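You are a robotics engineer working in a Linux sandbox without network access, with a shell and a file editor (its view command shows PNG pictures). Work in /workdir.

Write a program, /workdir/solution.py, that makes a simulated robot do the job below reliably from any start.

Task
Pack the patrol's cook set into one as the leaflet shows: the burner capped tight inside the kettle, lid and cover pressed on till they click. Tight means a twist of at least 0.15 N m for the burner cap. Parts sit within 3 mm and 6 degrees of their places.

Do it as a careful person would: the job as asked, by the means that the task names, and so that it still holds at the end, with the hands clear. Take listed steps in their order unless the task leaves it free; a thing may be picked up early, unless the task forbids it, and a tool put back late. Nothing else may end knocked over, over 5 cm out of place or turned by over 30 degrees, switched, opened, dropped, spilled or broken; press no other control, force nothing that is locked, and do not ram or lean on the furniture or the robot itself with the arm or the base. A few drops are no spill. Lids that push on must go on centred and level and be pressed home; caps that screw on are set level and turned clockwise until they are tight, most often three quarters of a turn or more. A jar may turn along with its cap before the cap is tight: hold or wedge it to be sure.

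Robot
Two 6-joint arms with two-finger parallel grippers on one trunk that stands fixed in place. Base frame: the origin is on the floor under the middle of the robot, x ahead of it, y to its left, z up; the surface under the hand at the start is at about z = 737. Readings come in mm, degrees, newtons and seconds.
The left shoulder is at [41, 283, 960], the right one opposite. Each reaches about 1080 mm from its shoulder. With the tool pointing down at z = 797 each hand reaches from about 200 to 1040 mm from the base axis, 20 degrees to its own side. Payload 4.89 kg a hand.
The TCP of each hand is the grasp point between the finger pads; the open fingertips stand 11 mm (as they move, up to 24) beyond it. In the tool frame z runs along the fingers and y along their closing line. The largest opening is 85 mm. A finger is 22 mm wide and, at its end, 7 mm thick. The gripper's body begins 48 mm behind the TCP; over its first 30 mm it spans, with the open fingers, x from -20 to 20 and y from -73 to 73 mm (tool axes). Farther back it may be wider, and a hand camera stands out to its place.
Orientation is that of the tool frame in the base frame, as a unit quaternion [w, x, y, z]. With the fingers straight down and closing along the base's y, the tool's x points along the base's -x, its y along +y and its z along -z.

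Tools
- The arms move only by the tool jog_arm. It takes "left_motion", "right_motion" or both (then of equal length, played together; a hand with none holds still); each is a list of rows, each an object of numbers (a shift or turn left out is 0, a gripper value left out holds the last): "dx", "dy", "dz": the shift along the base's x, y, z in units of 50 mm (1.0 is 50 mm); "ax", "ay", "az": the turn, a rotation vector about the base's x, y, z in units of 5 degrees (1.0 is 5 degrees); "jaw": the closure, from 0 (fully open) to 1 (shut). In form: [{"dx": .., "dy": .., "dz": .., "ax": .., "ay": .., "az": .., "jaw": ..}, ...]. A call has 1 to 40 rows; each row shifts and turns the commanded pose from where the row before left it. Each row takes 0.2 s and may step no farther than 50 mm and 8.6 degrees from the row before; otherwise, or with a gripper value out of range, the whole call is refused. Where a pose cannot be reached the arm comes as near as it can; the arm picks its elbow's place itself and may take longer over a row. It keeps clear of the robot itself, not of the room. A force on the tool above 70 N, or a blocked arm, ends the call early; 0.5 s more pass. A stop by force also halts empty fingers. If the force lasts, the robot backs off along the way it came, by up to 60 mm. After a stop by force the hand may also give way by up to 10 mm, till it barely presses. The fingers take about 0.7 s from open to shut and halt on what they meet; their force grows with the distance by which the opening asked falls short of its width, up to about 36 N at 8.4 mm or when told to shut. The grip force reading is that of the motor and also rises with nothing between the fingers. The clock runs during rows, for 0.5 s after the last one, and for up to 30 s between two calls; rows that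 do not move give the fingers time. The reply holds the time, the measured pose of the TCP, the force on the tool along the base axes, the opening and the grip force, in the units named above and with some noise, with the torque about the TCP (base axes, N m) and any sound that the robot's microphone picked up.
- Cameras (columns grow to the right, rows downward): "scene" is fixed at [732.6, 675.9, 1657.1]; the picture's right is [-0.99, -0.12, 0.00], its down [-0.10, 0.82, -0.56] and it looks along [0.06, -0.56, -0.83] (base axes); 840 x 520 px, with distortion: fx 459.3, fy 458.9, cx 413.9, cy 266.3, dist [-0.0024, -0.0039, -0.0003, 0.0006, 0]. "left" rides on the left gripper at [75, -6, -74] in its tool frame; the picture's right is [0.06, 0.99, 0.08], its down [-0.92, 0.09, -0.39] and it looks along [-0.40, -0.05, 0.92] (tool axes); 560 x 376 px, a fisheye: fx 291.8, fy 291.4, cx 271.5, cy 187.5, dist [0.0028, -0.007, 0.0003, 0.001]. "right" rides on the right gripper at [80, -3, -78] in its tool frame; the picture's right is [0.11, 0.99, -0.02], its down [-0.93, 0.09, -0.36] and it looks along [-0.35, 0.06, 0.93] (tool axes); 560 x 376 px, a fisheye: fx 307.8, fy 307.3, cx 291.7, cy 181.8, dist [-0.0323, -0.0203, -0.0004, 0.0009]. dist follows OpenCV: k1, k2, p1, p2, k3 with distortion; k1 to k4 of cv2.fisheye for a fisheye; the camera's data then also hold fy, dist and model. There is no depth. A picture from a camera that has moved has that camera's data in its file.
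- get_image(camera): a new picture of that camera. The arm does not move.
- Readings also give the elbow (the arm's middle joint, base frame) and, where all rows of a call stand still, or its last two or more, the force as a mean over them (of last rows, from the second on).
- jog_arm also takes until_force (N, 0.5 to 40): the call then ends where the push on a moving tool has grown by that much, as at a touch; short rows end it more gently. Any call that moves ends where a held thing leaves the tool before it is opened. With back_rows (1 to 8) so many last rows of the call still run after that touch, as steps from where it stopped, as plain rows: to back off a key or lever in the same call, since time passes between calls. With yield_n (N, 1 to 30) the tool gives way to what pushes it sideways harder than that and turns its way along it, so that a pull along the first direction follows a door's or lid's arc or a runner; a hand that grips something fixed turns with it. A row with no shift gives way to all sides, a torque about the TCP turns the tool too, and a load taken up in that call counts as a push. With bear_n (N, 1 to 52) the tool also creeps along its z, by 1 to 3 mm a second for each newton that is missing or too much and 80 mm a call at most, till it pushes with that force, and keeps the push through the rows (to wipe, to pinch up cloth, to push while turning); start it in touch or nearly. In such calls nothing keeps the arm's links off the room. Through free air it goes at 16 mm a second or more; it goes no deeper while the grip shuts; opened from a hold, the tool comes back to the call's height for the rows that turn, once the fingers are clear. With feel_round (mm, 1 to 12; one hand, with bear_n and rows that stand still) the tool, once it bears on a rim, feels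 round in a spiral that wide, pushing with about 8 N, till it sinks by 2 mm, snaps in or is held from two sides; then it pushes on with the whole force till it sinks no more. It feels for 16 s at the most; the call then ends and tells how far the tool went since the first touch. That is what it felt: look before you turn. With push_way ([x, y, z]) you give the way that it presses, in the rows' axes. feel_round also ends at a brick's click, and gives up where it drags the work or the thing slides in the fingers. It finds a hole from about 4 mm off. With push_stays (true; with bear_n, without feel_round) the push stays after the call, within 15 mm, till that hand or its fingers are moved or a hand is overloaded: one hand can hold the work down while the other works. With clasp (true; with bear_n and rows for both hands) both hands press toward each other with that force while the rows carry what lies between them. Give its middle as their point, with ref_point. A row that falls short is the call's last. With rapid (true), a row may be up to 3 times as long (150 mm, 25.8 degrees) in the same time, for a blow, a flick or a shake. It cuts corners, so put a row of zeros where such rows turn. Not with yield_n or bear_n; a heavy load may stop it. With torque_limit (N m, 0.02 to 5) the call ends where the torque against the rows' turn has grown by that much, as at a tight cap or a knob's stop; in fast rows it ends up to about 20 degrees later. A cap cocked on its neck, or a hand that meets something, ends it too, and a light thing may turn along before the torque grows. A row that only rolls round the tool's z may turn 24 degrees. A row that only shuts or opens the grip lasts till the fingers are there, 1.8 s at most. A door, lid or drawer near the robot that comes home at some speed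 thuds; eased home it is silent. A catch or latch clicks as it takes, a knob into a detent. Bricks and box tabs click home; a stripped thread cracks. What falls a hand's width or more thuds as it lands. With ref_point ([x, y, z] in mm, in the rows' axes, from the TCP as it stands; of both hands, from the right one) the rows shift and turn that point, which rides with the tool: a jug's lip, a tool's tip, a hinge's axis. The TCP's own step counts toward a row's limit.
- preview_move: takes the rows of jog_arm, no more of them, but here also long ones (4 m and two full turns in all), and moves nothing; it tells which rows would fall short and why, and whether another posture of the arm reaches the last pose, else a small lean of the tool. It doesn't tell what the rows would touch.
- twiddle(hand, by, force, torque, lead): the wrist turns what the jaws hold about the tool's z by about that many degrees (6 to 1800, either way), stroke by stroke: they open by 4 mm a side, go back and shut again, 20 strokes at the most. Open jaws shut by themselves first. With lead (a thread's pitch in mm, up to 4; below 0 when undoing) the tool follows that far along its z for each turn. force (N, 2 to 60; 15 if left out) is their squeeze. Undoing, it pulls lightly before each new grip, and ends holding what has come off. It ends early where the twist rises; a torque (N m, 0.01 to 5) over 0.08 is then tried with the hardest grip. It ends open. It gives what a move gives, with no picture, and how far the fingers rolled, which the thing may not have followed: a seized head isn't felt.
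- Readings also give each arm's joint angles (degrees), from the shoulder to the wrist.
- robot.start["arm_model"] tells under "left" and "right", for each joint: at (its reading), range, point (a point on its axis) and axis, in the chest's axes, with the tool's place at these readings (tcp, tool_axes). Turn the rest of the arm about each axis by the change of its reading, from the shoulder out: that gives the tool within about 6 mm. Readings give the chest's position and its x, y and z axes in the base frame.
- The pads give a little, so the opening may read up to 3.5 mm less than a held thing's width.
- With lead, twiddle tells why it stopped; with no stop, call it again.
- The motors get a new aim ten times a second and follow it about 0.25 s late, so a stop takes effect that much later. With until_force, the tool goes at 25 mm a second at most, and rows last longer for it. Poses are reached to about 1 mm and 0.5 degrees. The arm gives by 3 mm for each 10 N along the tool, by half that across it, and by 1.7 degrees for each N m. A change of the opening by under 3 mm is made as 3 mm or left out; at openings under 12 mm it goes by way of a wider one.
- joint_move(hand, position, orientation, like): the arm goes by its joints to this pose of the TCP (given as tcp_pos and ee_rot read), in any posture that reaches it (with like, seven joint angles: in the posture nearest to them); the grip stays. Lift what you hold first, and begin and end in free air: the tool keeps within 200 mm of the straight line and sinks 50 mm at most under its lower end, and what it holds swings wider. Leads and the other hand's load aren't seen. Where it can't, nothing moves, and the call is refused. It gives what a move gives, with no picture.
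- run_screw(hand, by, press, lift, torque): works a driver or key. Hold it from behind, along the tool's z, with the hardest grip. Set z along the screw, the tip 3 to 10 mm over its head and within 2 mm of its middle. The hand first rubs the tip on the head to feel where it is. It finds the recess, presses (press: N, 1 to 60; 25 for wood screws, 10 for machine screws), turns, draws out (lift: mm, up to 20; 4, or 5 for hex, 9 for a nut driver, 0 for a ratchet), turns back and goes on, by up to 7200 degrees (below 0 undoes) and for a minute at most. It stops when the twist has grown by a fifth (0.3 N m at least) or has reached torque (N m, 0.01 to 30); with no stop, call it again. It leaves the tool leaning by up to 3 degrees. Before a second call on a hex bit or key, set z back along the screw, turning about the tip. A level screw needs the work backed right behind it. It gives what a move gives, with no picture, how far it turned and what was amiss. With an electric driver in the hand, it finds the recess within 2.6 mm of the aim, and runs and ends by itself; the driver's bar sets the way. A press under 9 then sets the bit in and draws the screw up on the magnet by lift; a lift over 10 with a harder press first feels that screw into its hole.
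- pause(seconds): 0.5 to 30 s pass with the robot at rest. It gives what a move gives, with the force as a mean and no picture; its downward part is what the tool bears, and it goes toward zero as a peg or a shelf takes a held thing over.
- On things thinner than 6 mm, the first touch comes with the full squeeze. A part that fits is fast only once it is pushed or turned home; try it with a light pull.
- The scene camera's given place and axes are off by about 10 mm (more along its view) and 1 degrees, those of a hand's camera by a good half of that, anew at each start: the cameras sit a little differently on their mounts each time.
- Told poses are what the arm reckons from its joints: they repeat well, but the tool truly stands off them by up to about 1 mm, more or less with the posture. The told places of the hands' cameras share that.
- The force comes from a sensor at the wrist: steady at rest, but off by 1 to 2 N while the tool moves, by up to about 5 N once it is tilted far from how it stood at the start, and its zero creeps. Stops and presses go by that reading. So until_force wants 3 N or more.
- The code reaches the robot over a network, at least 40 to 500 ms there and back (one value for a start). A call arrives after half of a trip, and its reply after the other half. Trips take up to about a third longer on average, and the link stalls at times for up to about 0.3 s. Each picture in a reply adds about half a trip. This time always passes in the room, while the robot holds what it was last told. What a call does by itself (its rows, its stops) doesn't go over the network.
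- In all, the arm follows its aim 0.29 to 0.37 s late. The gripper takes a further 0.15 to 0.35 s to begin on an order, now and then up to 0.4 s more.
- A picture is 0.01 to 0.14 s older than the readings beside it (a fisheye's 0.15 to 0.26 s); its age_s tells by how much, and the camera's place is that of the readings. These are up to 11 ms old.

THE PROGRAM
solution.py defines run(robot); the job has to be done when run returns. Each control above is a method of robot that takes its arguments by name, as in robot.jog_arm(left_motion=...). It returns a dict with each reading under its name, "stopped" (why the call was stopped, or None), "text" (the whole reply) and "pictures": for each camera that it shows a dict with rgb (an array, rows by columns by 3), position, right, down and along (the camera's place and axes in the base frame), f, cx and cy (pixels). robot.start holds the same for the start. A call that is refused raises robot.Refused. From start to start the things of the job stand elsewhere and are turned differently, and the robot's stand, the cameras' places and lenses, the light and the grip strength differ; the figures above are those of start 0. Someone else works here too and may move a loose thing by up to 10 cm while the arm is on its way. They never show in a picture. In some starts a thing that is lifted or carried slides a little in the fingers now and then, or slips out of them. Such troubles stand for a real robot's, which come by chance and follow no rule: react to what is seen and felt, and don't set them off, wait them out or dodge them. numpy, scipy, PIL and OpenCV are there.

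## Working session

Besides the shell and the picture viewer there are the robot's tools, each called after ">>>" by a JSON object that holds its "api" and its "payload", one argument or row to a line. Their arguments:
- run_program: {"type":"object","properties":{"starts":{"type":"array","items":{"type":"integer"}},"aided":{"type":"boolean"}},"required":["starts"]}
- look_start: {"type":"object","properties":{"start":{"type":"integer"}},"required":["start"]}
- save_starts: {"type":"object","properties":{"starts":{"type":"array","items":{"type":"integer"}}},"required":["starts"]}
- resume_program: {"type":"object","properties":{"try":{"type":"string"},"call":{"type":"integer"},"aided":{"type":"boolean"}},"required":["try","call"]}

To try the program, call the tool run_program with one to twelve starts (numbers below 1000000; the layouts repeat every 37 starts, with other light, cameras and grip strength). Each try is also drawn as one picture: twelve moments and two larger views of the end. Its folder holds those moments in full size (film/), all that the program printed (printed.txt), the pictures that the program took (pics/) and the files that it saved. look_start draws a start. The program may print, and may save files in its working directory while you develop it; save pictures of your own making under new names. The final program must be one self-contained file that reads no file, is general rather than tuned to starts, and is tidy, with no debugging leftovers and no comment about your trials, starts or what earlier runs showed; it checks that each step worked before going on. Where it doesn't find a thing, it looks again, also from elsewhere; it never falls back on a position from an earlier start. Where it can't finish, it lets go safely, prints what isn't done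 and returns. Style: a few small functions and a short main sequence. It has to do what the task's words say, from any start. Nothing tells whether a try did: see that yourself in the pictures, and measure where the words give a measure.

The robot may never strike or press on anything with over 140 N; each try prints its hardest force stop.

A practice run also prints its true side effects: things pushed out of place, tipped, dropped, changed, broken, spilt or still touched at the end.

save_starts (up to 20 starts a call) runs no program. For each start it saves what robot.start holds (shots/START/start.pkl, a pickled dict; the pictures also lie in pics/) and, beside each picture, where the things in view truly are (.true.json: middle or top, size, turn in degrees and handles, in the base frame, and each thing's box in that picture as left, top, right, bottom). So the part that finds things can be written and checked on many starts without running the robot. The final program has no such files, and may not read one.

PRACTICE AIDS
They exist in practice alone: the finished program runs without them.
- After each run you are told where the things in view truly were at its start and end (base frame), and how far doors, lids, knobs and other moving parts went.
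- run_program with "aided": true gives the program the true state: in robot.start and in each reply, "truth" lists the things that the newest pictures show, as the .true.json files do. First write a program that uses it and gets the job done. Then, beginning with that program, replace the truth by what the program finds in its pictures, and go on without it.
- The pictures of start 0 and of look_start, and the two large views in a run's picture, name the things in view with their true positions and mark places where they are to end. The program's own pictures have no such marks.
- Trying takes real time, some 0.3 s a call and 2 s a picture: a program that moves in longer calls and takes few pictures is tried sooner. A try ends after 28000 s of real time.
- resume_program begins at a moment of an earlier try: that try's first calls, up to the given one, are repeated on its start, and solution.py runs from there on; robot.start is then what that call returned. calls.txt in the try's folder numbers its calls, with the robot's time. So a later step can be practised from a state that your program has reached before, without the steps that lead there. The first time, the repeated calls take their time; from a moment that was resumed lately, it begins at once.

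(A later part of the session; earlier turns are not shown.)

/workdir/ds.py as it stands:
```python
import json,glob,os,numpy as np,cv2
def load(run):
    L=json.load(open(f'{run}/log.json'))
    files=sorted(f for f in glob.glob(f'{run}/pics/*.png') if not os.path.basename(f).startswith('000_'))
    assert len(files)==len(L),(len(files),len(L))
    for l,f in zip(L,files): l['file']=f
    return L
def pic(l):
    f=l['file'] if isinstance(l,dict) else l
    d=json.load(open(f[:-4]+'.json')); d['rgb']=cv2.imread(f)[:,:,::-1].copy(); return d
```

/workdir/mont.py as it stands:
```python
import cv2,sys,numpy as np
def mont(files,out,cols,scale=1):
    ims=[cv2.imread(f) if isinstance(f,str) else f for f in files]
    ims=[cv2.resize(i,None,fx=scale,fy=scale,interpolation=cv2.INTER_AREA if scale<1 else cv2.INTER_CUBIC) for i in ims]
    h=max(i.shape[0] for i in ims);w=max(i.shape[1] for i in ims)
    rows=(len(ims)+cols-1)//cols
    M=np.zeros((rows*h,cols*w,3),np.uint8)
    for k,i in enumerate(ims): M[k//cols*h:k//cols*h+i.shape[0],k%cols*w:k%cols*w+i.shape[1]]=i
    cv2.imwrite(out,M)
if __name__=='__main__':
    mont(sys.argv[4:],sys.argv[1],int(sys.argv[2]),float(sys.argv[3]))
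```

View /workdir/v/a.png

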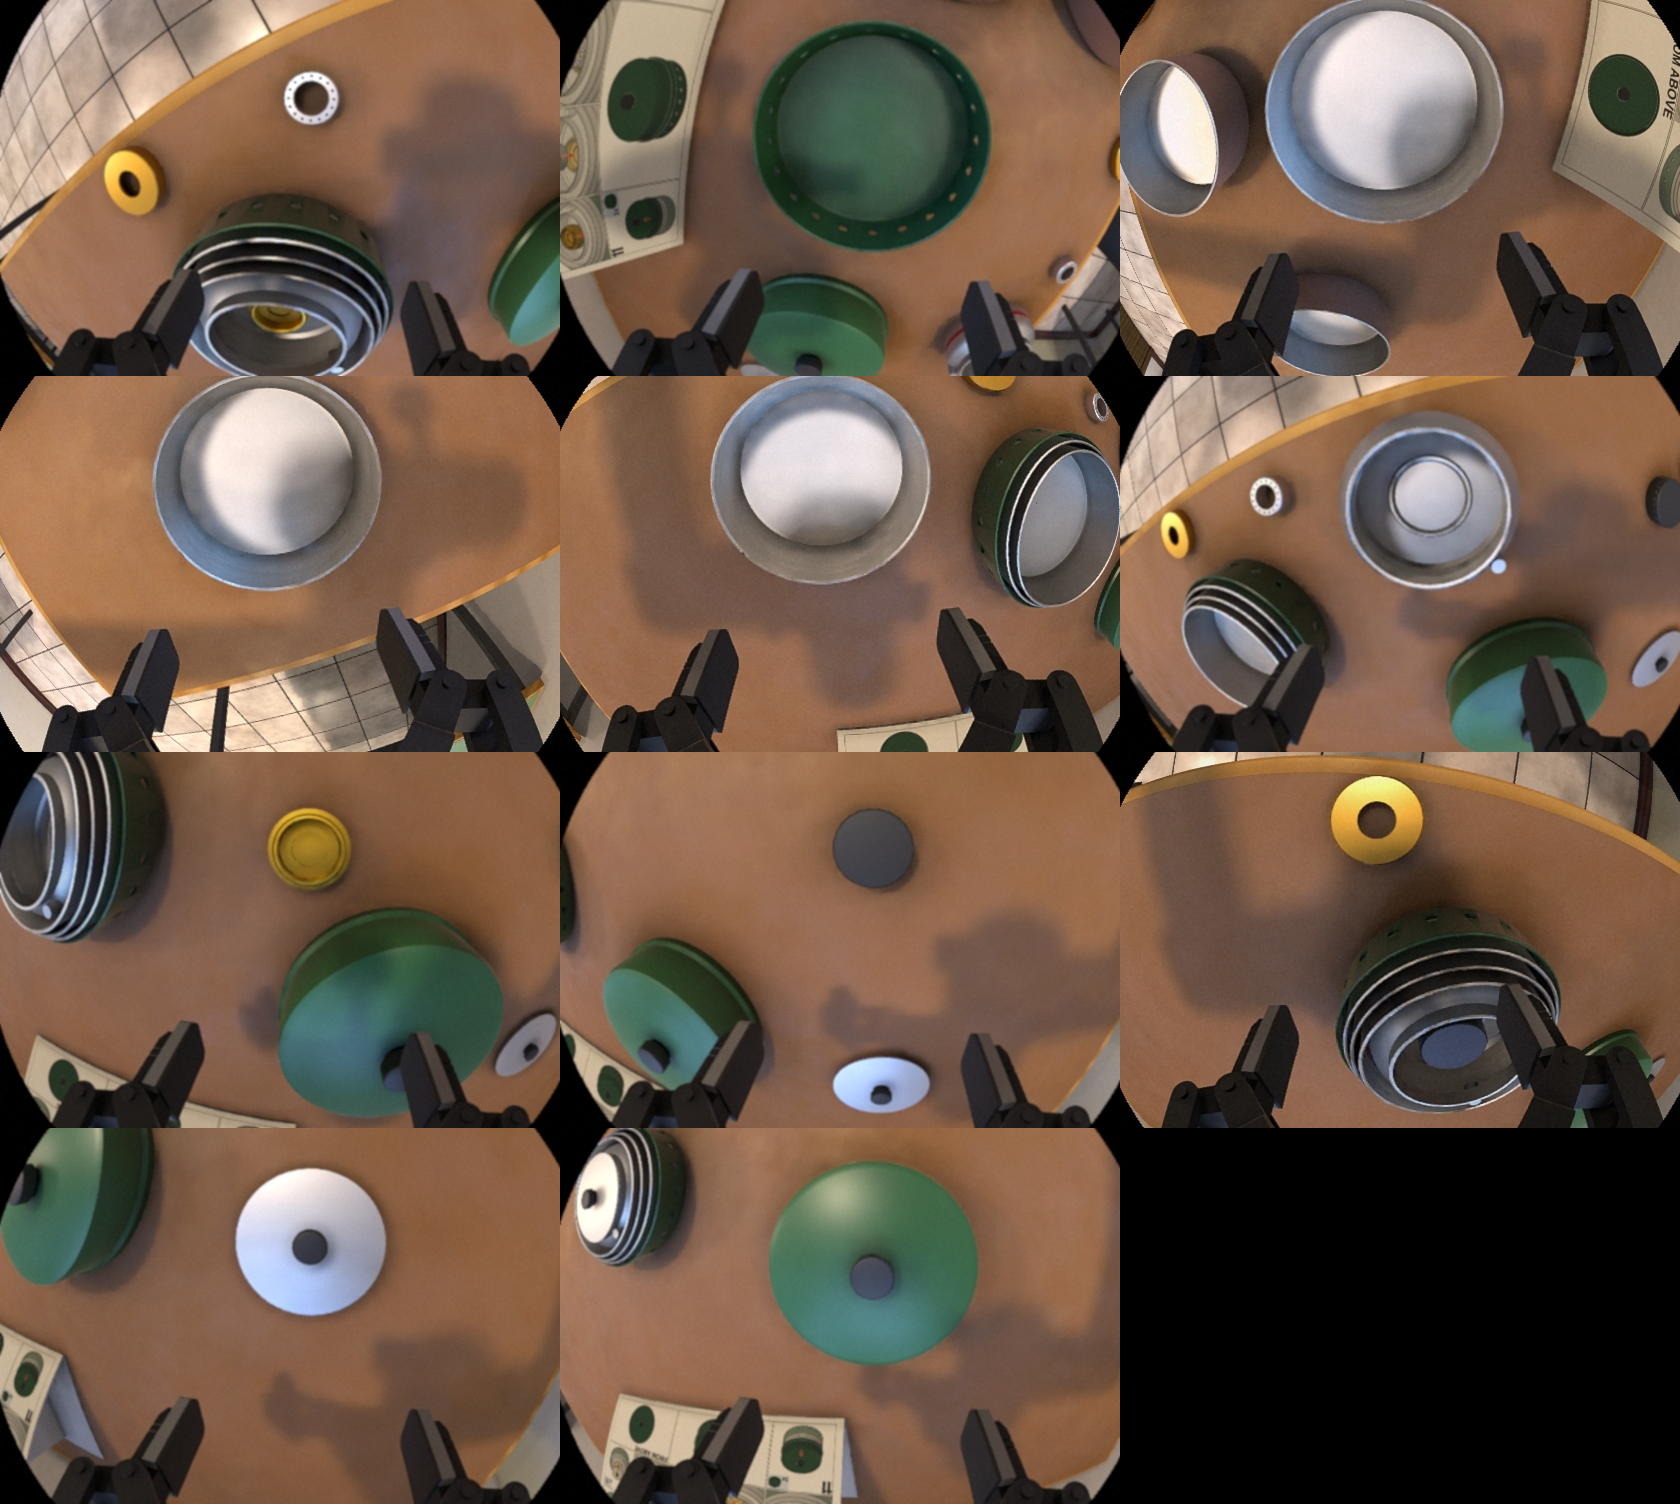

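View /workdir/v/b.png

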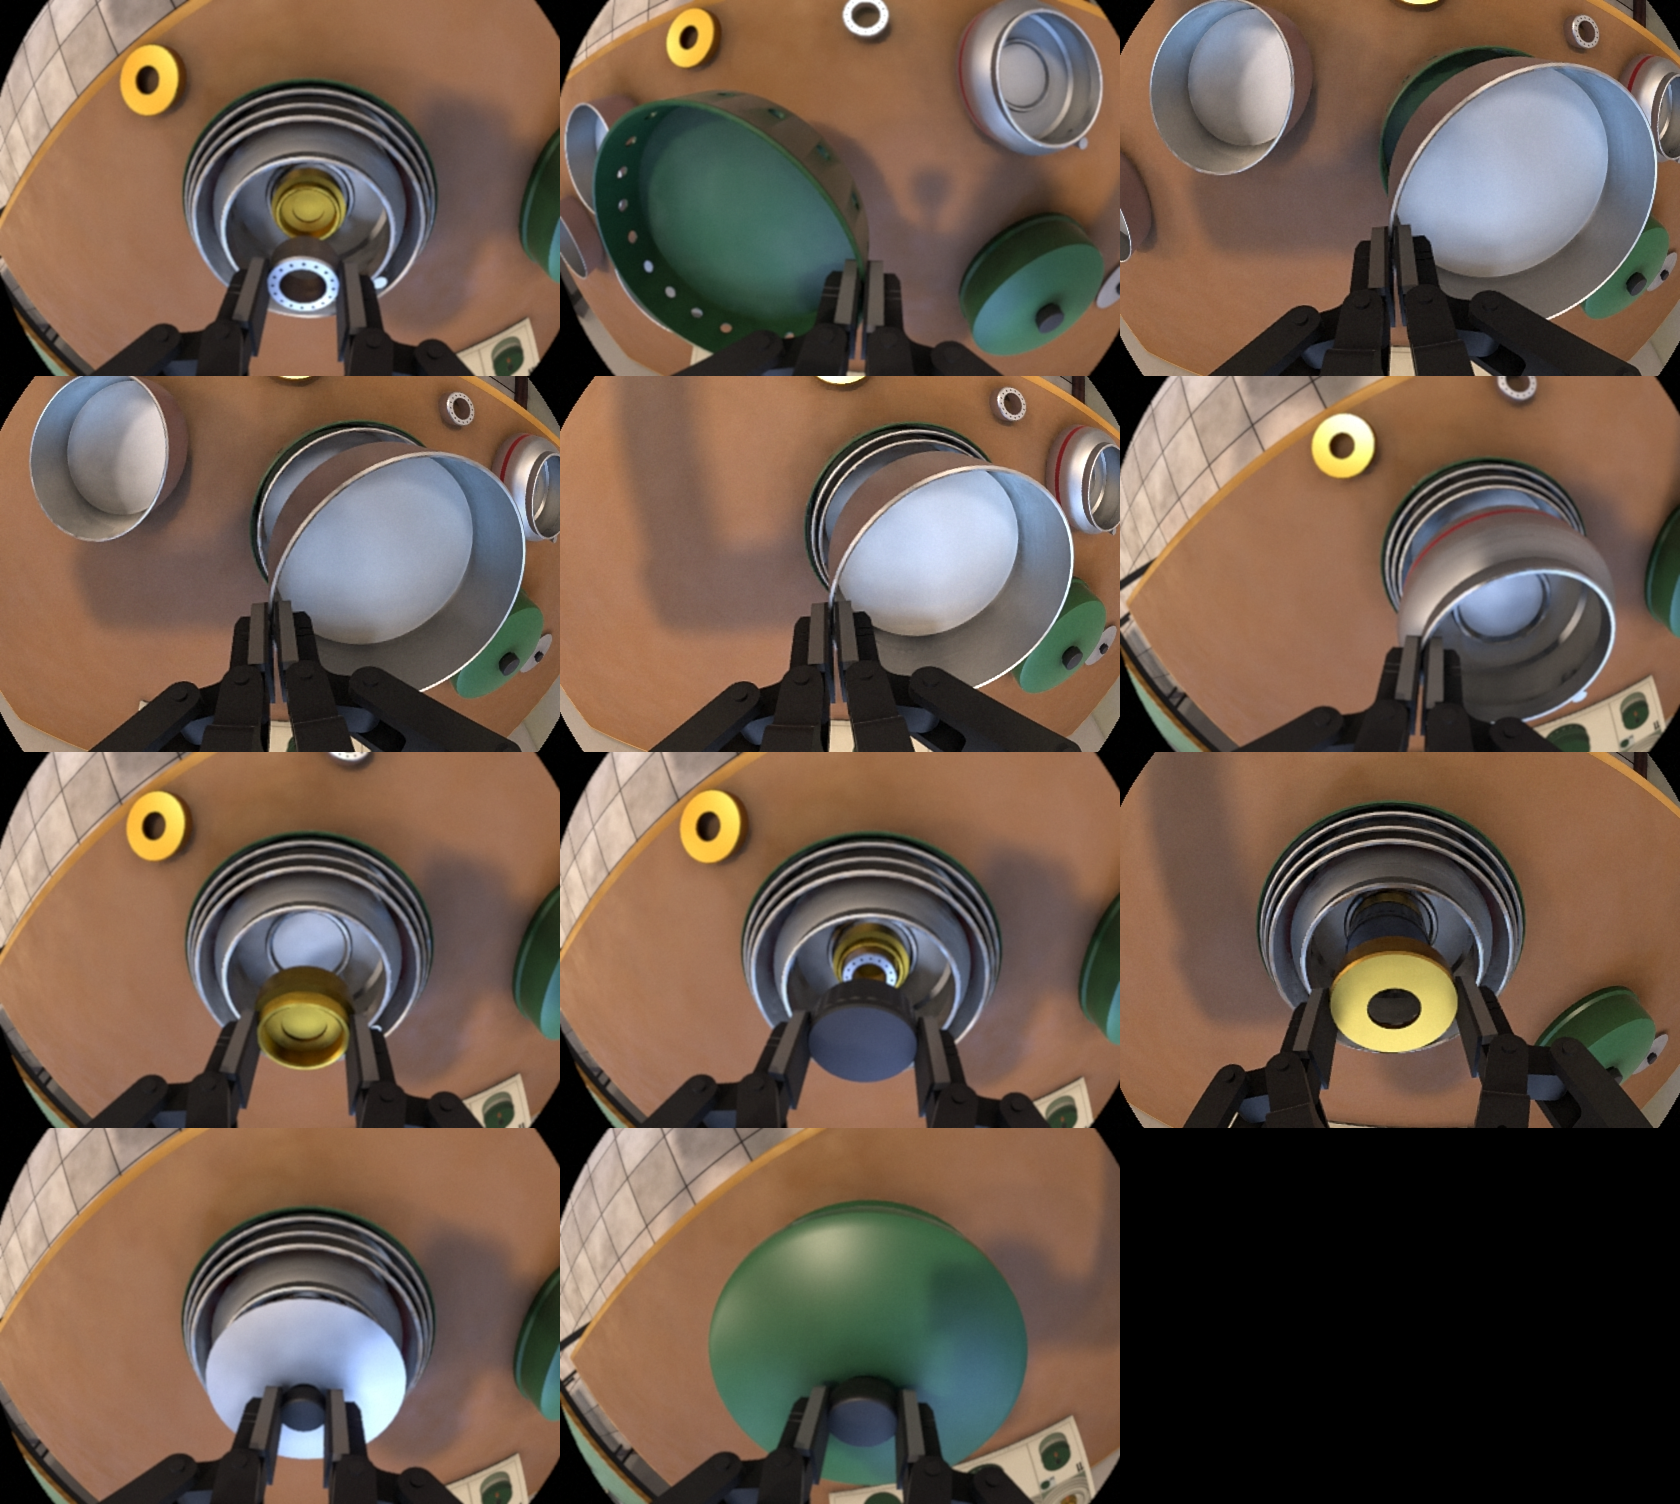

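View /workdir/v/c.png

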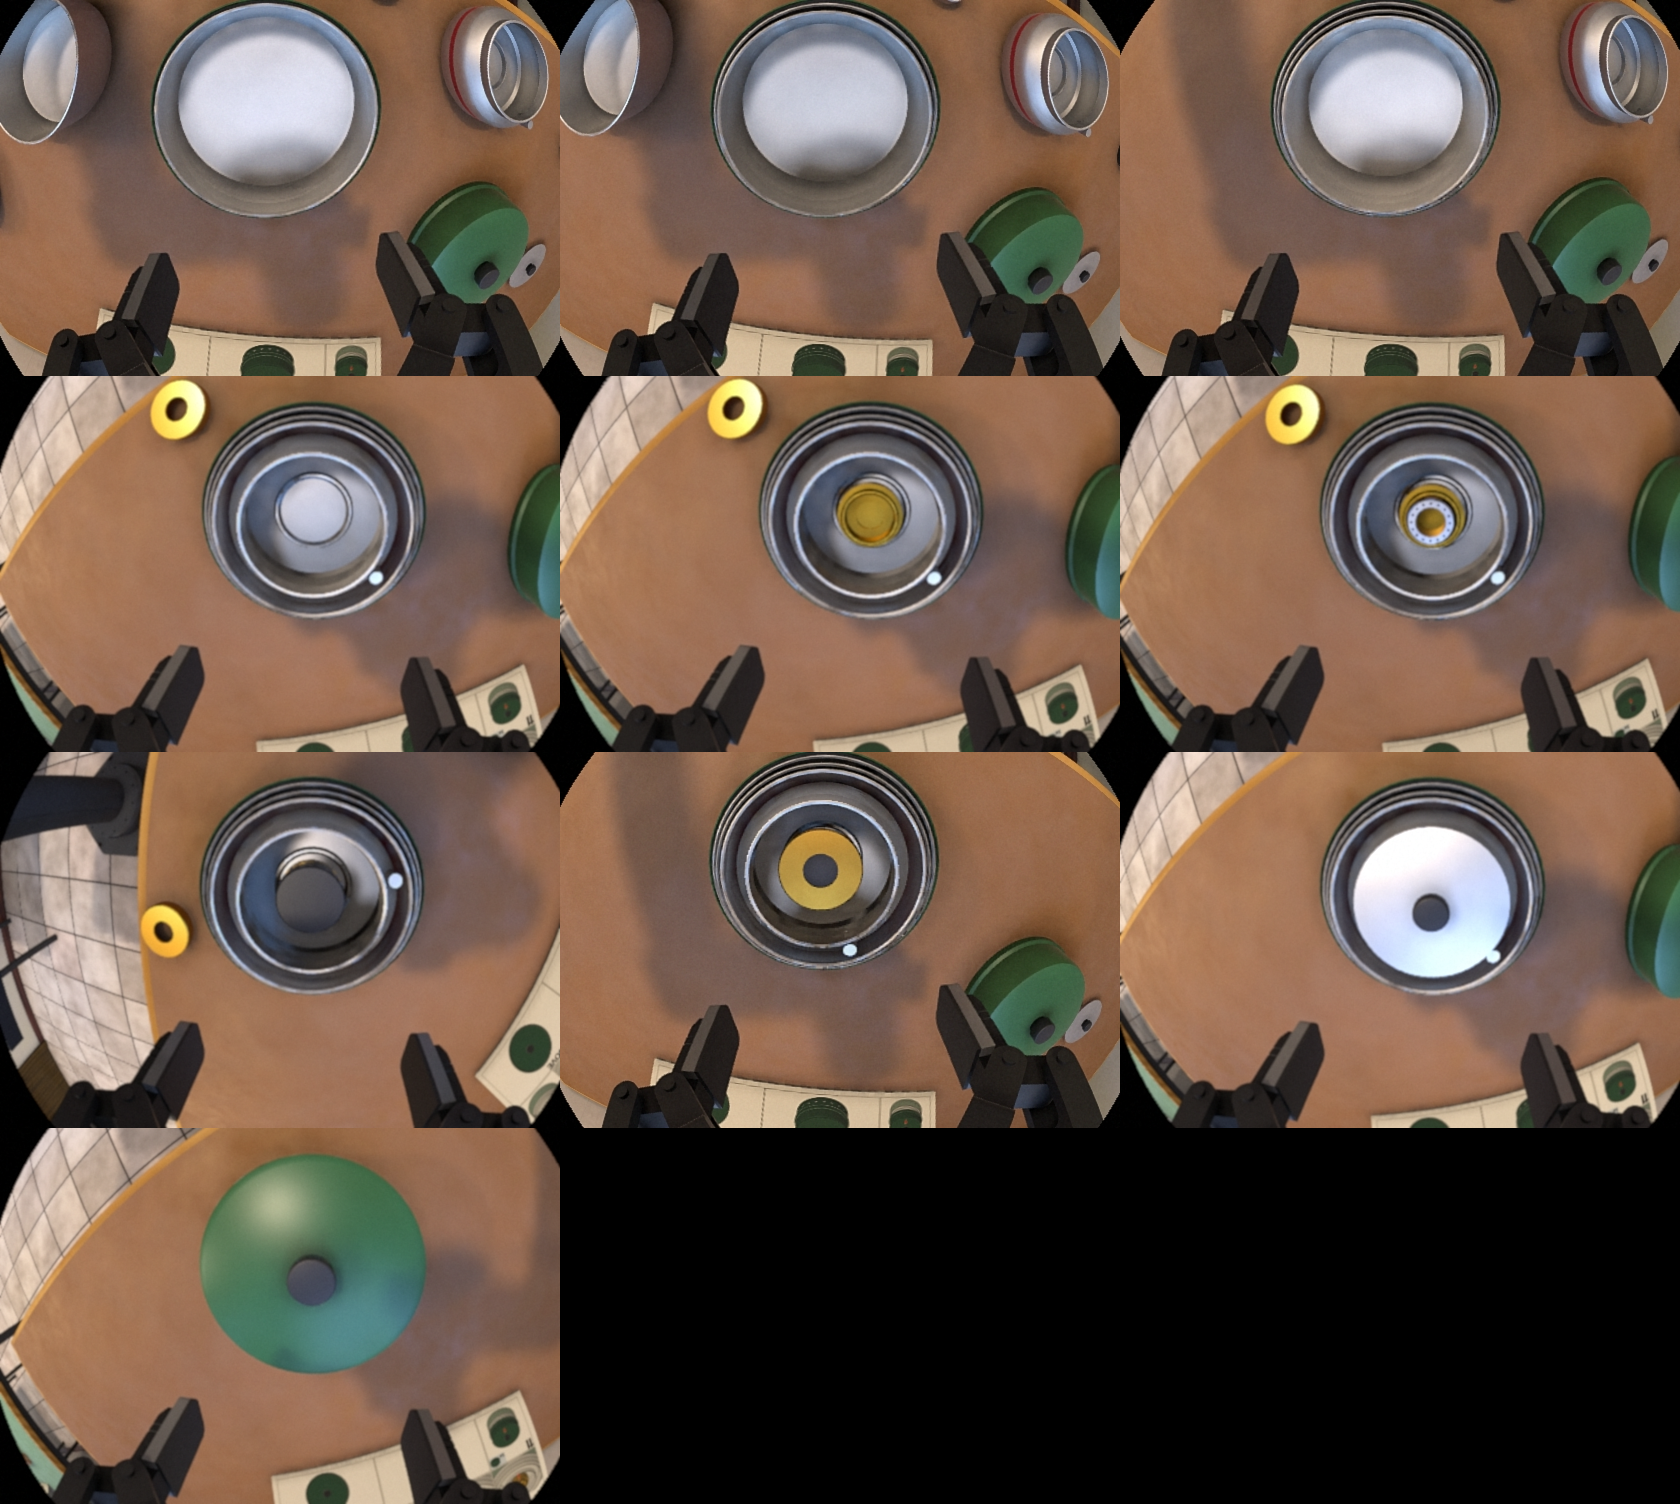

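```bash
cd /workdir && cat > vis0.py <<'EOF'
import numpy as np,cv2
from scipy.spatial.transform import Rotation as Rot
from scipy.ndimage import map_coordinates
class View:
    def __init__(s,p,fix):
        s.p=p; s.fix=fix; s.pos=np.array(p['position']); s.axes=np.array([p[k] for k in('right','down','along')])
        s.img=cv2.GaussianBlur(p['rgb'].astype(np.float32),(0,0),.6)
    def project(s,pts,fix=None):
        fix=s.fix if fix is None else fix
        q=(pts-s.pos)@s.axes.T; q=q+np.cross(fix[:3]/300,q)+fix[3:6]
        r=np.hypot(q[...,0],q[...,1])+1e-9; th=np.arctan2(r,q[...,2])
        d=th*np.polyval([*s.p['dist'][::-1],1],th**2)/r*(1+(fix[6]/300 if len(fix)>6 else 0))
        return q[...,:2]*d[...,None]*[s.p['f'],s.p['fy']]+[s.p['cx'],s.p['cy']]+(fix[7:9] if len(fix)>7 else 0)
    def sample(s,uv):
        return cv2.remap(s.img,uv.astype(np.float32),None,cv2.INTER_CUBIC,borderMode=cv2.BORDER_REPLICATE)
    def ok(s,uv,rows=245):
        return (uv[...,0]>2)&(uv[...,0]<557)&(uv[...,1]>2)&(uv[...,1]<rows)&(np.linalg.norm(uv-[s.p['cx'],s.p['cy']],axis=-1)<s.p['f']*.98)
    def edges(s,uv,n,sig):
        t=np.linspace(-2.5,2.5,int(10*sig)|1)*sig
        tang=n[:,::-1]*[1,-1]
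        prof=np.mean([s.sample(uv[:,None]+n[:,None]*t[:,None]+k*tang[:,None]) for k in(-1,0,1)],0)
        g=(np.gradient(prof,t,axis=1)**2).sum(2)
        w=g*np.exp(-.5*(t/sig)**2); w2=w**2
        return (w2@t)/(w2.sum(1)+1e-9),w.max(1)/(w.max(1)+30)
def circle(r,n=None):
    n=n or int(24+r*.6); a=np.arange(n)*2*np.pi/n
    return np.c_[np.cos(a),np.sin(a),0*a]
EOF
cat > t_geo.py <<'EOF'
import pickle
from ds import *
from vis0 import *
R0=dict(large=[(76,51.9)],medium=[(70.3,55.9)],small=[(64.5,59.6)],cap=[(23.9,19.6)],simmer=[(28,13.5)],flame=[(16,17.4)],kettle=[(45.5,59.6)],lid=[(10.3,22.1)],cover=[(15.2,74.6)])
out={}
for st in (0,2,3,5,7,11):
    L=load(f'runs/013_start{st}'); T=L[23]['truth']
    sc=sum(T[n]['size'][0] for n in ['stand','large','medium','cover'])/(165.5+153.98+142.5+172.76); z=np.mean([t['centre'][2]-t['size'][2]/2 for n,t in T.items() if n in R0])
    for side in('left','right'):
        fix=np.zeros(6); V=[View(pic(l),fix) for l in L[:24] if l['side']==side]
        P=[];U=[]
        for n,rs in R0.items():
            for r,h in rs:
                u=circle(r); P.append(np.r_[T[n]['centre'][:2],z+h*sc]+u*r*sc); U.append(np.cross(u,[0,0,1]))
        P=np.concatenate(P);U=np.concatenate(U)
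        for sig in (6,6,5,4,3,3,2,2,1.5,1.5,1.5):
            A=[];b=[];W=[]
            for v in V:
                uv=v.project(P); m=v.ok(uv); p=P[m]; uv=uv[m]
                if not len(p): continue
                t=v.project(p+U[m]*.1)-uv; n=t[:,::-1]*[1,-1]/np.linalg.norm(t,axis=1)[:,None]
                d,w=v.edges(uv,n,sig)
                A.append(np.stack([((v.project(p,fix+e*.1)-uv)*n).sum(1)*10 for e in np.eye(6)],1)); b.append(d); W.append(w/(1+(d/sig*1.5)**2))
            A,b,W=map(np.concatenate,(A,b,W)); fix+=np.linalg.solve(A.T@(A*W[:,None])+np.eye(6)*.1,A.T@(W*b))
        print(st,side,round(sc,3),round(z,1),np.round(fix,1),len(b),np.median(np.abs(b)).round(2)); out[st,side]=(fix,sc,z)
pickle.dump(out,open('cal0.pkl','wb'))
EOF
time python3 t_geo.py
```

```text
0 left 1.015 737.3 [ 0.1  0.7  0.9  1.9  1.6 -1. ] 1965 0.41
0 right 1.015 737.3 [-0.1  0.   0.8 -1.  -2.9  0.3] 1679 0.45
2 left 0.98 735.9 [ 2.2  0.5 -1.7 -2.2  1.2 -5.8] 1854 0.4
2 right 0.98 735.9 [ 2.  -3.7 -0.7 -3.3 -4.7  4.6] 2052 0.39
3 left 1.005 746.1 [ 0.7  2.6 -2.2 -5.1  7.8  0.4] 1678 0.32
3 right 1.005 746.1 [-0.3 -3.2 -0.6  5.5 -1.   2.9] 1894 0.49
5 left 0.967 746.2 [  1.3  -1.6  -1.   -1.1   0.1 -11.2] 2037 0.41
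5 right 0.967 746.2 [ 0.1  0.3  0.7  1.6 -5.9  3.3] 2181 0.37
7 left 1.0 748.1 [ 3.1 -0.7 -1.7 -2.1  4.6  6.1] 1549 0.38
7 right 1.0 748.1 [ 1.5  0.9  3.6 -2.   0.1  2.7] 1571 0.47
11 left 0.966 742.9 [ 2.3  3.3 -0.7  0.3  0.6 -5.6] 1843 0.39
11 right 0.966 742.9 [ 0.1  0.5  0.1 -2.  -2.9  2.7] 2066 0.45
real	0m3.077s
user	0m2.868s
sys	0m0.164s
```

```bash
cd /workdir && cat > t_geo2.py <<'EOF'
import pickle
from ds import *
from vis0 import *
from mont import mont
cal=pickle.load(open('cal0.pkl','rb'))
D=dict(stand=(82.8,48),large=(77,51.9),medium=(71.3,55.9),small=(65.5,59.6),kettle=(59.7,59.6),cover=(86.4,74.6),lid=(47.6,22.1),burner=(24,25),flame=(16.4,17.4),cap=(24,19.6),simmer=(28,13.5))
E={n:0 for n in D};C={n:0 for n in D}
for st in (0,2,3,5,7,11):
    L=load(f'runs/013_start{st}'); done=set()
    for l in L:
        k=l['tag'].split()
        if k[0] not in('view','calib','pre'): continue
        if k[0]!='calib' and l['tag'] in done: continue
        done.add(l['tag'])
        fix,sc,z=cal[st,l['side']]; v=View(pic(l),fix)
        gx=cv2.Sobel(v.img,-1,1,0)/8;gy=cv2.Sobel(v.img,-1,0,1)/8
        S=np.dstack([(gx*gx-gy*gy).sum(2),(2*gx*gy).sum(2)]); m=(gx*gx+gy*gy).sum(2); S*=(np.sqrt(m)/(m+1e-3)/(np.sqrt(cv2.dilate(m,np.ones((5,5))))+4))[...,None]
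        for n,(R,H) in D.items():
            t=l['truth'][n]
            if n not in l['seen'] or t['foot_top_z'][0]>z+2 or np.linalg.norm(np.array(t['centre'])-v.pos)>150+R*2.5: continue
            st_=.25 if R<30 else .5
            r,h=np.meshgrid(np.arange(0,R+4,st_)+1e-3,np.arange(-3,H+4,st_)); u=circle(R,48)
            P=np.r_[t['centre'][:2],z]+(r[...,None,None]*u+h[...,None,None]*np.array([0,0,1]))*sc
            uv=v.project(P); tt=v.project(P+np.cross(u,[0,0,1])*.1)-uv; a=2*np.arctan2(tt[...,1],tt[...,0])
            s=cv2.remap(S,uv.reshape(len(r),-1,2).astype(np.float32),None,cv2.INTER_LINEAR).reshape(uv.shape)
            ok=v.ok(uv); E[n]=E[n]-((s[...,0]*np.cos(a)+s[...,1]*np.sin(a))*ok).sum(2); C[n]=C[n]+ok.sum(2)
pickle.dump((E,C),open('geo.pkl','wb'))
from scipy.ndimage import maximum_filter
ims=[]
for n,(R,H) in D.items():
    e=E[n]/np.maximum(C[n],1); st_=.25 if R<30 else .5
    pk=np.argwhere((e==maximum_filter(e,(9,3)))&(e>.3))
    print(n,[(j*st_,i*st_-3,round(float(e[i,j]),2)) for i,j in sorted(pk.tolist(),key=lambda p:-e[p[0],p[1]])][:8])
    im=cv2.applyColorMap(np.clip(e[::-1]*330,0,255).astype(np.uint8),cv2.COLORMAP_TURBO); ims.append(cv2.resize(im,None,fx=2,fy=2))
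mont(ims,'v/a.png',4,1)
EOF
time python3 t_geo2.py
```

```text
stand [(82.0, 47.5, 0.54), (80.5, 3.0, 0.39)]
large [(76.5, 52.5, 0.6), (72.5, 7.0, 0.5), (77.0, 9.5, 0.37)]
medium [(71.0, 56.0, 0.6), (67.0, 6.5, 0.42), (73.0, 1.5, 0.31), (71.0, 10.5, 0.31)]
small [(65.0, 60.0, 0.59), (61.0, 6.5, 0.47), (65.0, 10.5, 0.38), (68.0, 5.0, 0.33), (60.0, 22.5, 0.33), (60.0, 30.5, 0.31)]
kettle [(45.0, 60.0, 0.67), (47.5, 60.5, 0.64), (26.0, 5.0, 0.58), (48.0, 54.5, 0.52), (58.5, 41.0, 0.47), (26.5, 12.0, 0.43), (30.0, 5.0, 0.43), (29.0, -2.0, 0.43)]
cover [(81.0, 54.0, 0.6), (14.5, 75.0, 0.49), (86.5, 2.0, 0.34), (86.5, 10.5, 0.32), (14.5, 59.0, 0.31)]
lid [(48.0, 9.0, 0.71), (10.5, 22.5, 0.56), (15.0, 16.5, 0.33), (51.5, 14.0, 0.3)]
burner [(24.25, 19.0, 0.57), (18.25, 24.25, 0.56), (20.0, 26.5, 0.5), (19.0, 14.5, 0.47), (17.5, 16.25, 0.46), (20.75, 20.25, 0.46), (23.75, 3.75, 0.4), (27.0, -0.25, 0.39)]
flame [(10.25, 19.5, 0.69), (15.75, 19.0, 0.66), (16.75, 8.0, 0.41), (11.25, 7.5, 0.39), (20.25, 11.5, 0.31)]
cap [(23.5, 20.75, 0.57), (25.0, 9.5, 0.37)]
simmer [(11.25, 14.75, 0.69), (27.25, 14.75, 0.63), (29.0, 6.75, 0.34), (31.75, 8.0, 0.31)]
real	1m27.686s
user	1m24.854s
sys	0m4.373s
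```

View /workdir/v/a.png

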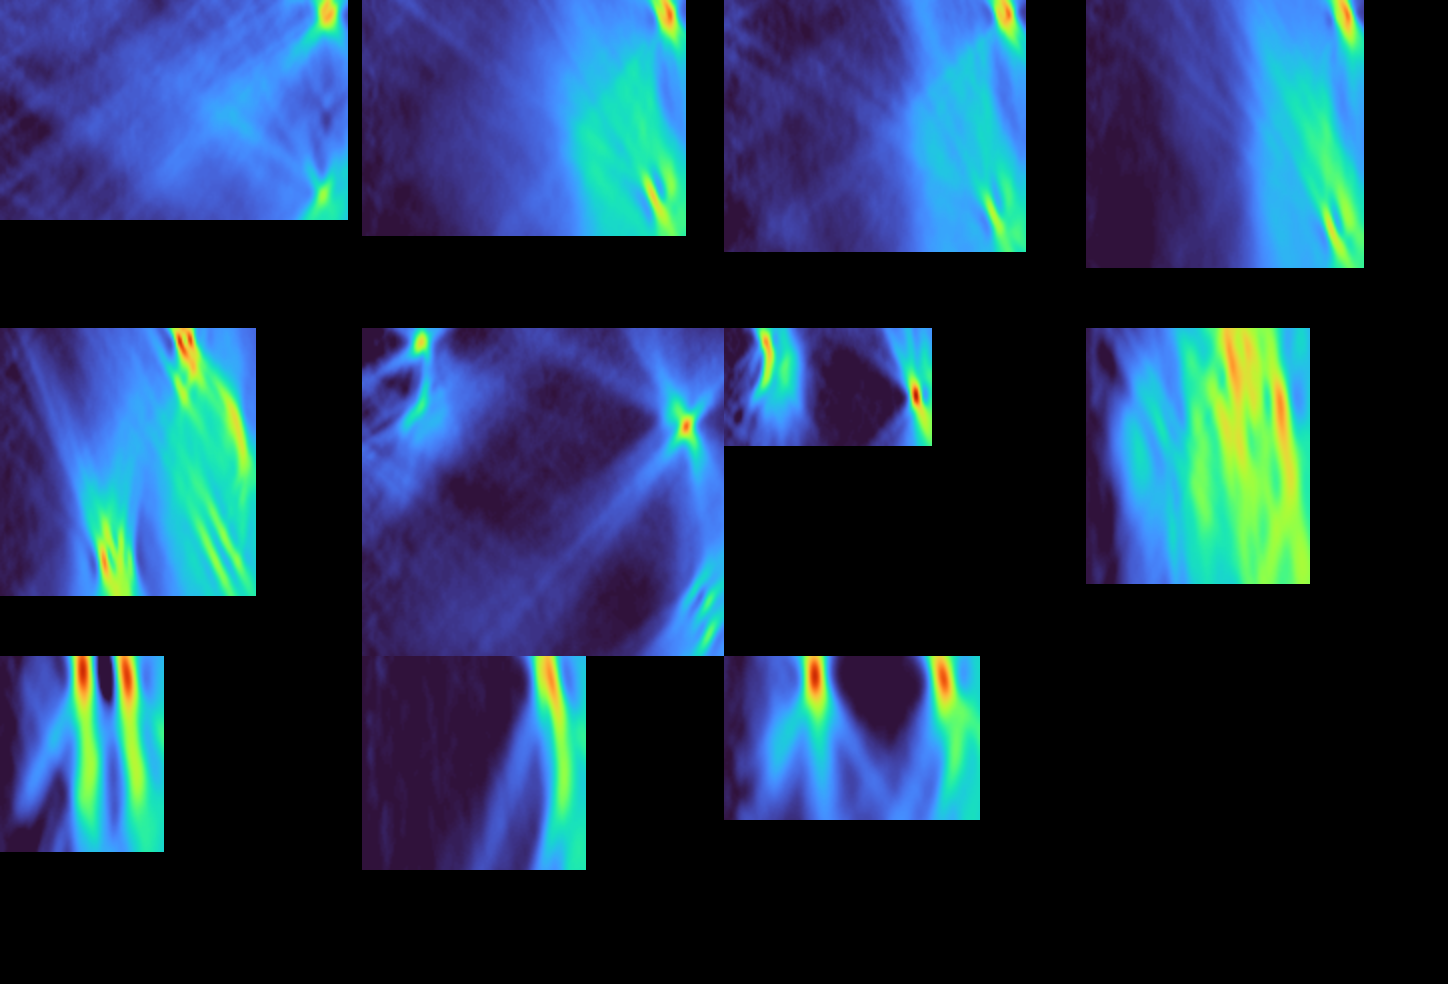

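```bash
cd /workdir && cat > t_crop.py <<'EOF'
import pickle,sys
from ds import *
from vis0 import *
from mont import mont
cal=pickle.load(open('cal0.pkl','rb')); ims=[]
LL={st:load(f'runs/013_start{st}') for st in (0,2,3,5,7,11)}
for tag in sys.argv[1:]:
  for st,L in LL.items():
    l=next((l for l in L if l['tag']==tag),None)
    if not l: ims.append(np.zeros((9,9,3),np.uint8)); continue
    fix,sc,z=cal[st,l['side']]; v=View(pic(l),fix)
    uv=v.project(np.array(l['truth'][tag.split()[1]]['centre']))
    ims.append(cv2.getRectSubPix(v.p['rgb'][:,:,::-1].copy(),(124,124),tuple(uv)))
mont(ims,'v/a.png',6,2.2)
EOF
python3 t_crop.py 'view burner' 'stack burner' 'carried burner' 'stack cap' 'carried cap'
```

```text
(no output)
```

View /workdir/v/a.png

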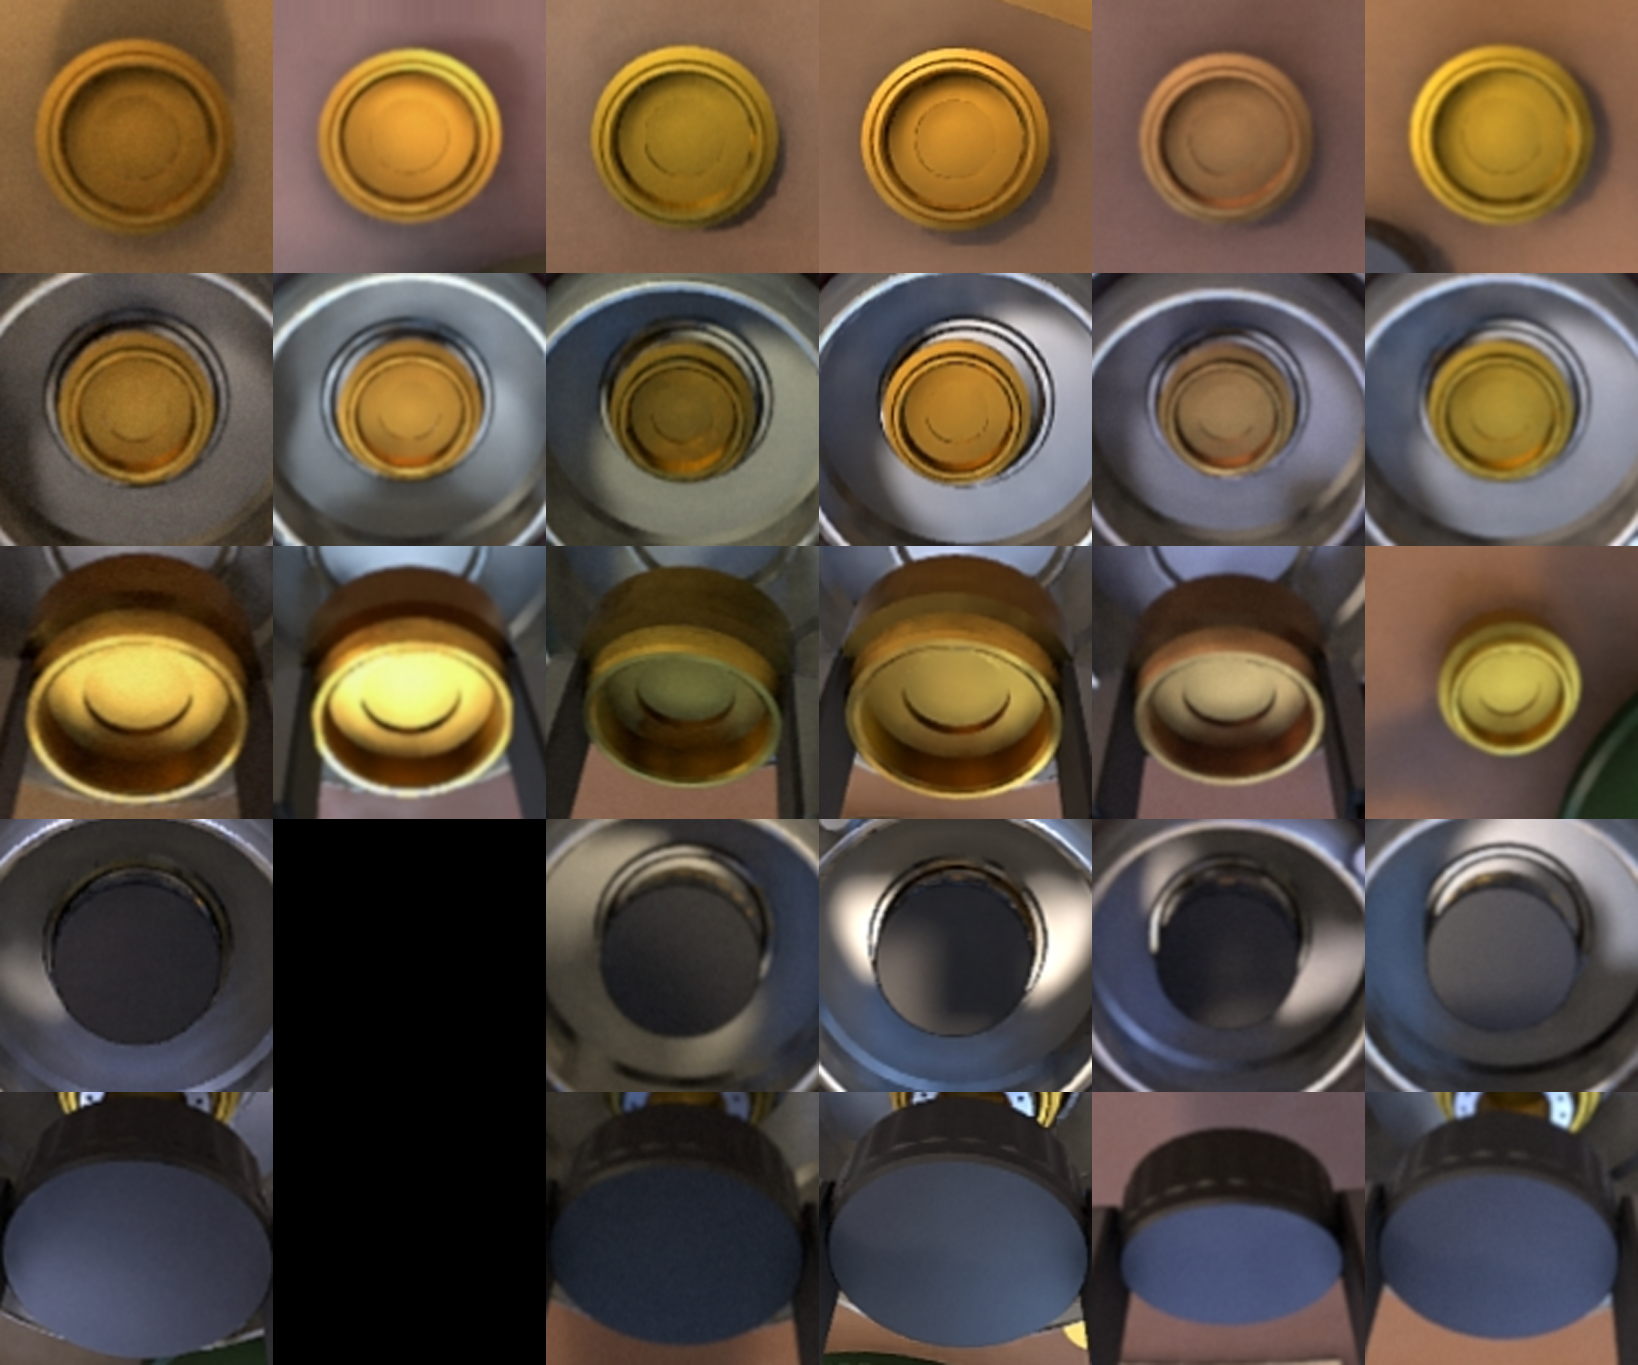

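```bash
cd /workdir && cat > vis1.py <<'EOF'
import numpy as np,cv2
from collections import namedtuple
from scipy.spatial.transform import Rotation as Rot
from scipy.signal import fftconvolve
Part=namedtuple('Part','radius height seat rings')
PARTS=dict(
 stand=Part(82.8,48,0,[(82.3,48,0),(80,3.85,0)]),
 large=Part(77,51.9,3.85,[(76.7,51.9,-1),(72.7,6.2,-1)]),
 medium=Part(71.3,55.9,7.7,[(71,55.9,-1),(67,6.2,-1)]),
 small=Part(65.5,59.6,11.55,[(65.2,59.6,-1),(61.2,6.2,-1)]),
 kettle=Part(59.7,59.6,15.4,[(45.1,59.6,1),(47.7,59.6,-1),(26.2,4,-1)]),
 burner=Part(24,25,19.25,[(18.2,25,1),(20.4,25,-1),(24.3,16.4,0)]),
 flame=Part(16.4,17.4,34.7,[(10.4,17.4,1),(16,17.4,-1)]),
 cap=Part(24,19.6,39.9,[(23.8,19.6,0)]),
 simmer=Part(28,13.5,45.5,[(11.3,13.5,1),(27.6,13.5,0)]),
 lid=Part(47.6,22.1,70.5,[(47.8,8.5,0),(10.5,22.1,1)]),
 cover=Part(86.4,74.6,43.5,[(81,54,0),(14.7,74.6,0)]))
ANG=np.linspace(0,2*np.pi,60,endpoint=False)
def outline(rings):
    return np.array([np.c_[r*np.cos(ANG),r*np.sin(ANG),h+0*ANG] for r,h,_ in rings])
class View:
    def __init__(s,p,fix,limit=240):
        s.p=p; s.fix=fix; s.pos=np.array(p['position']); s.axes=np.array([p[k] for k in('right','down','along')]); s.limit=limit
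        s.img=cv2.GaussianBlur(p['rgb'].astype(np.float32),(0,0),.6)
    def project(s,pts,fix=None):
        fix=s.fix if fix is None else fix
        q=(pts-s.pos)@(Rot.from_rotvec(fix[:3]/300).as_matrix()@s.axes).T+fix[3:6]
        r=np.hypot(q[...,0],q[...,1])+1e-9; th=np.arctan2(r,q[...,2])
        d=th*np.polyval([*s.p['dist'][::-1],1],np.minimum(th,1.2)**2)/r
        return q[...,:2]*d[...,None]*[s.p['f'],s.p['fy']]+[s.p['cx'],s.p['cy']]
    def sample(s,uv):
        return cv2.remap(s.img,uv.astype(np.float32),None,cv2.INTER_CUBIC,borderMode=cv2.BORDER_REPLICATE)
    def shows(s,uv):
        return ((uv>2)&(uv<[557,s.limit])).all(-1)&(np.linalg.norm(uv-[s.p['cx'],s.p['cy']],axis=-1)<s.p['f']*.95)
    def edges(s,uv,n,sign,sig):
        t=np.linspace(-2.5,2.5,int(10*sig)|1)*sig
        prof=np.mean([s.sample((uv+k*n[:,::-1]*[1,-1])[:,None]+n[:,None]*t[:,None]) for k in(-1,0,1)],0)
        g=np.gradient(prof,t,axis=1); g=(g**2).sum(2)*(g.sum(2)*sign[:,None]>=0)
        w=g*np.exp(-.5*(t/sig)**2); w2=w**2
        return (w2@t)/(w2.sum(1)+1e-9),w.max(1)/(w.max(1)+30)
def match(views,rings,grid,foot,scale,slack=0):
    step=abs(grid[1,1,0]-grid[0,0,0]); total=0; seen=0
    for v in views:
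        sc=0;vis=0
        for r,h,sign in rings:
            uv=v.project(np.dstack([grid,np.full(grid.shape[:2],foot+h*scale)])); im=cv2.GaussianBlur(v.sample(uv),(0,0),.7)
            gx,gy=np.gradient(im,axis=(0,1)); g=gx+1j*gy; e=(abs(g)**2).sum(2)+25
            mask=v.shows(uv)&(np.linalg.norm(grid-v.pos[:2],axis=2)<1.3*(v.pos[2]-foot))
            n=int(r*scale/step)+3; d=np.arange(-n,n+1); d=d[:,None]+1j*d; k=np.exp(-(abs(d)-r*scale/step)**2/.7); k/=k.sum(); out=-np.exp(-1j*np.angle(d))
            s=fftconvolve((g**2).sum(2)/e*mask,k*out**2,'same').real
            if sign: s=.5*s+.5*sign*fftconvolve(g.sum(2)/np.sqrt(3*e)*mask,k*out,'same').real
            sc=sc+s; vis=vis+fftconvolve(mask,k,'same')
        if slack: sc=cv2.dilate(sc,np.ones((slack,slack)))
        total=total+sc/len(rings); seen=seen+vis/len(rings)
    return total/np.maximum(seen+.2,1)
def refine(views,pixels,signs,start,spread,blurs):
    x=np.array(start,float)
    for sig in blurs:
        A=[];b=[];W=[]
        for v in views:
            uv=pixels(v,x); m=v.shows(uv)
            if not m.any(): continue
            t=(np.roll(uv,-1,1)-np.roll(uv,1,1))[m]; n=t[:,::-1]*[-1,1]/np.linalg.norm(t,axis=1)[:,None]
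            d,w=v.edges(uv[m],n,np.broadcast_to(np.array(signs)[:,None],m.shape)[m],sig)
            A.append(np.stack([((pixels(v,x+e)-uv)[m]*n).sum(1)*1e3 for e in np.diag(spread)*1e-3],1)); b.append(d); W.append(w/(1+(d/sig*2)**2))
        A,b,W=map(np.concatenate,(A,b,W))
        x+=spread*np.linalg.solve(A.T@(A*W[:,None])+np.eye(len(x))*sig**2,A.T@(W*b)-(x-start)/spread*sig**2)
    return x,W.mean()
def mkgrid(lo,hi,step): return np.dstack(np.meshgrid(np.arange(lo[0],hi[0],step),np.arange(lo[1],hi[1],step),indexing='ij'))
def find(views,z,scale,slack,step=3):
    grid=mkgrid((330,-830),(1200,830),step)
    maps={n:match(views,p.rings,grid,z,scale,slack) for n,p in PARTS.items()}; found={}
    while maps:
        n=max(maps,key=lambda n:maps[n].max()-(n=='cap')); m=maps.pop(n); c=grid.reshape(-1,2)[m.argmax()]; d=np.linalg.norm(grid-c,axis=2); found[n]=(c,m.max(),m[d>20].max())
        for k in maps: maps[k][d<PARTS[n].radius+PARTS[k].radius-5]=0
    return found
EOF
cat > t_det.py <<'EOF'
import pickle,time
from ds import *
from vis1 import *
for st in (0,2,3,5,7,11):
    L=load(f'runs/013_start{st}'); T=L[23]['truth']; t=time.time()
    V=[View(pic(l),np.zeros(6)) for l in L if l['tag']=='survey']
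    F=find(V,740,1,3)
    print(st,round(time.time()-t),*[f"{n}:{np.linalg.norm(c-T[n]['centre'][:2]):.0f}/{s:.2f}/{s2:.2f}" for n,(c,s,s2) in F.items()])
EOF
python3 t_det.py
```

```text
0 6 simmer:3/0.85/0.54 lid:4/0.81/0.47 stand:2/0.76/0.62 flame:2/0.73/0.22 small:2/0.64/0.47 cover:3/0.62/0.36 large:2/0.59/0.35 medium:1/0.56/0.23 kettle:2/0.50/0.25 burner:398/0.44/0.43 cap:399/0.66/0.40
2 6 simmer:10/0.84/0.49 stand:11/0.64/0.55 lid:11/0.58/0.42 large:8/0.57/0.34 small:11/0.53/0.48 medium:8/0.51/0.23 cover:9/0.49/0.35 burner:10/0.47/0.37 flame:17/0.46/0.26 kettle:16/0.39/0.25 cap:11/0.64/0.53
3 6 lid:6/0.79/0.51 simmer:6/0.76/0.39 stand:9/0.69/0.59 cover:4/0.61/0.30 flame:9/0.56/0.24 small:289/0.53/0.51 large:8/0.47/0.36 kettle:8/0.45/0.24 burner:8/0.41/0.39 medium:518/0.35/0.34 cap:6/0.67/0.46
5 6 lid:2/0.83/0.49 stand:9/0.66/0.59 simmer:7/0.62/0.39 medium:376/0.60/0.50 flame:1/0.60/0.27 cover:3/0.53/0.37 small:160/0.52/0.50 kettle:8/0.47/0.26 burner:2/0.42/0.42 large:325/0.34/0.28 cap:3/0.72/0.53
7 6 lid:3/0.81/0.55 stand:3/0.69/0.59 simmer:4/0.67/0.41 cover:4/0.67/0.41 large:4/0.60/0.43 small:3/0.60/0.40 kettle:5/0.47/0.28 medium:10/0.44/0.30 flame:7/0.43/0.19 burner:245/0.39/0.36 cap:237/0.56/0.47
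11 6 simmer:5/0.90/0.51 lid:8/0.85/0.36 flame:1/0.79/0.27 stand:2/0.71/0.55 small:3/0.68/0.54 large:0/0.67/0.34 cover:2/0.63/0.29 medium:3/0.58/0.28 burner:59/0.48/0.47 kettle:2/0.48/0.25 cap:68/0.68/0.48
```

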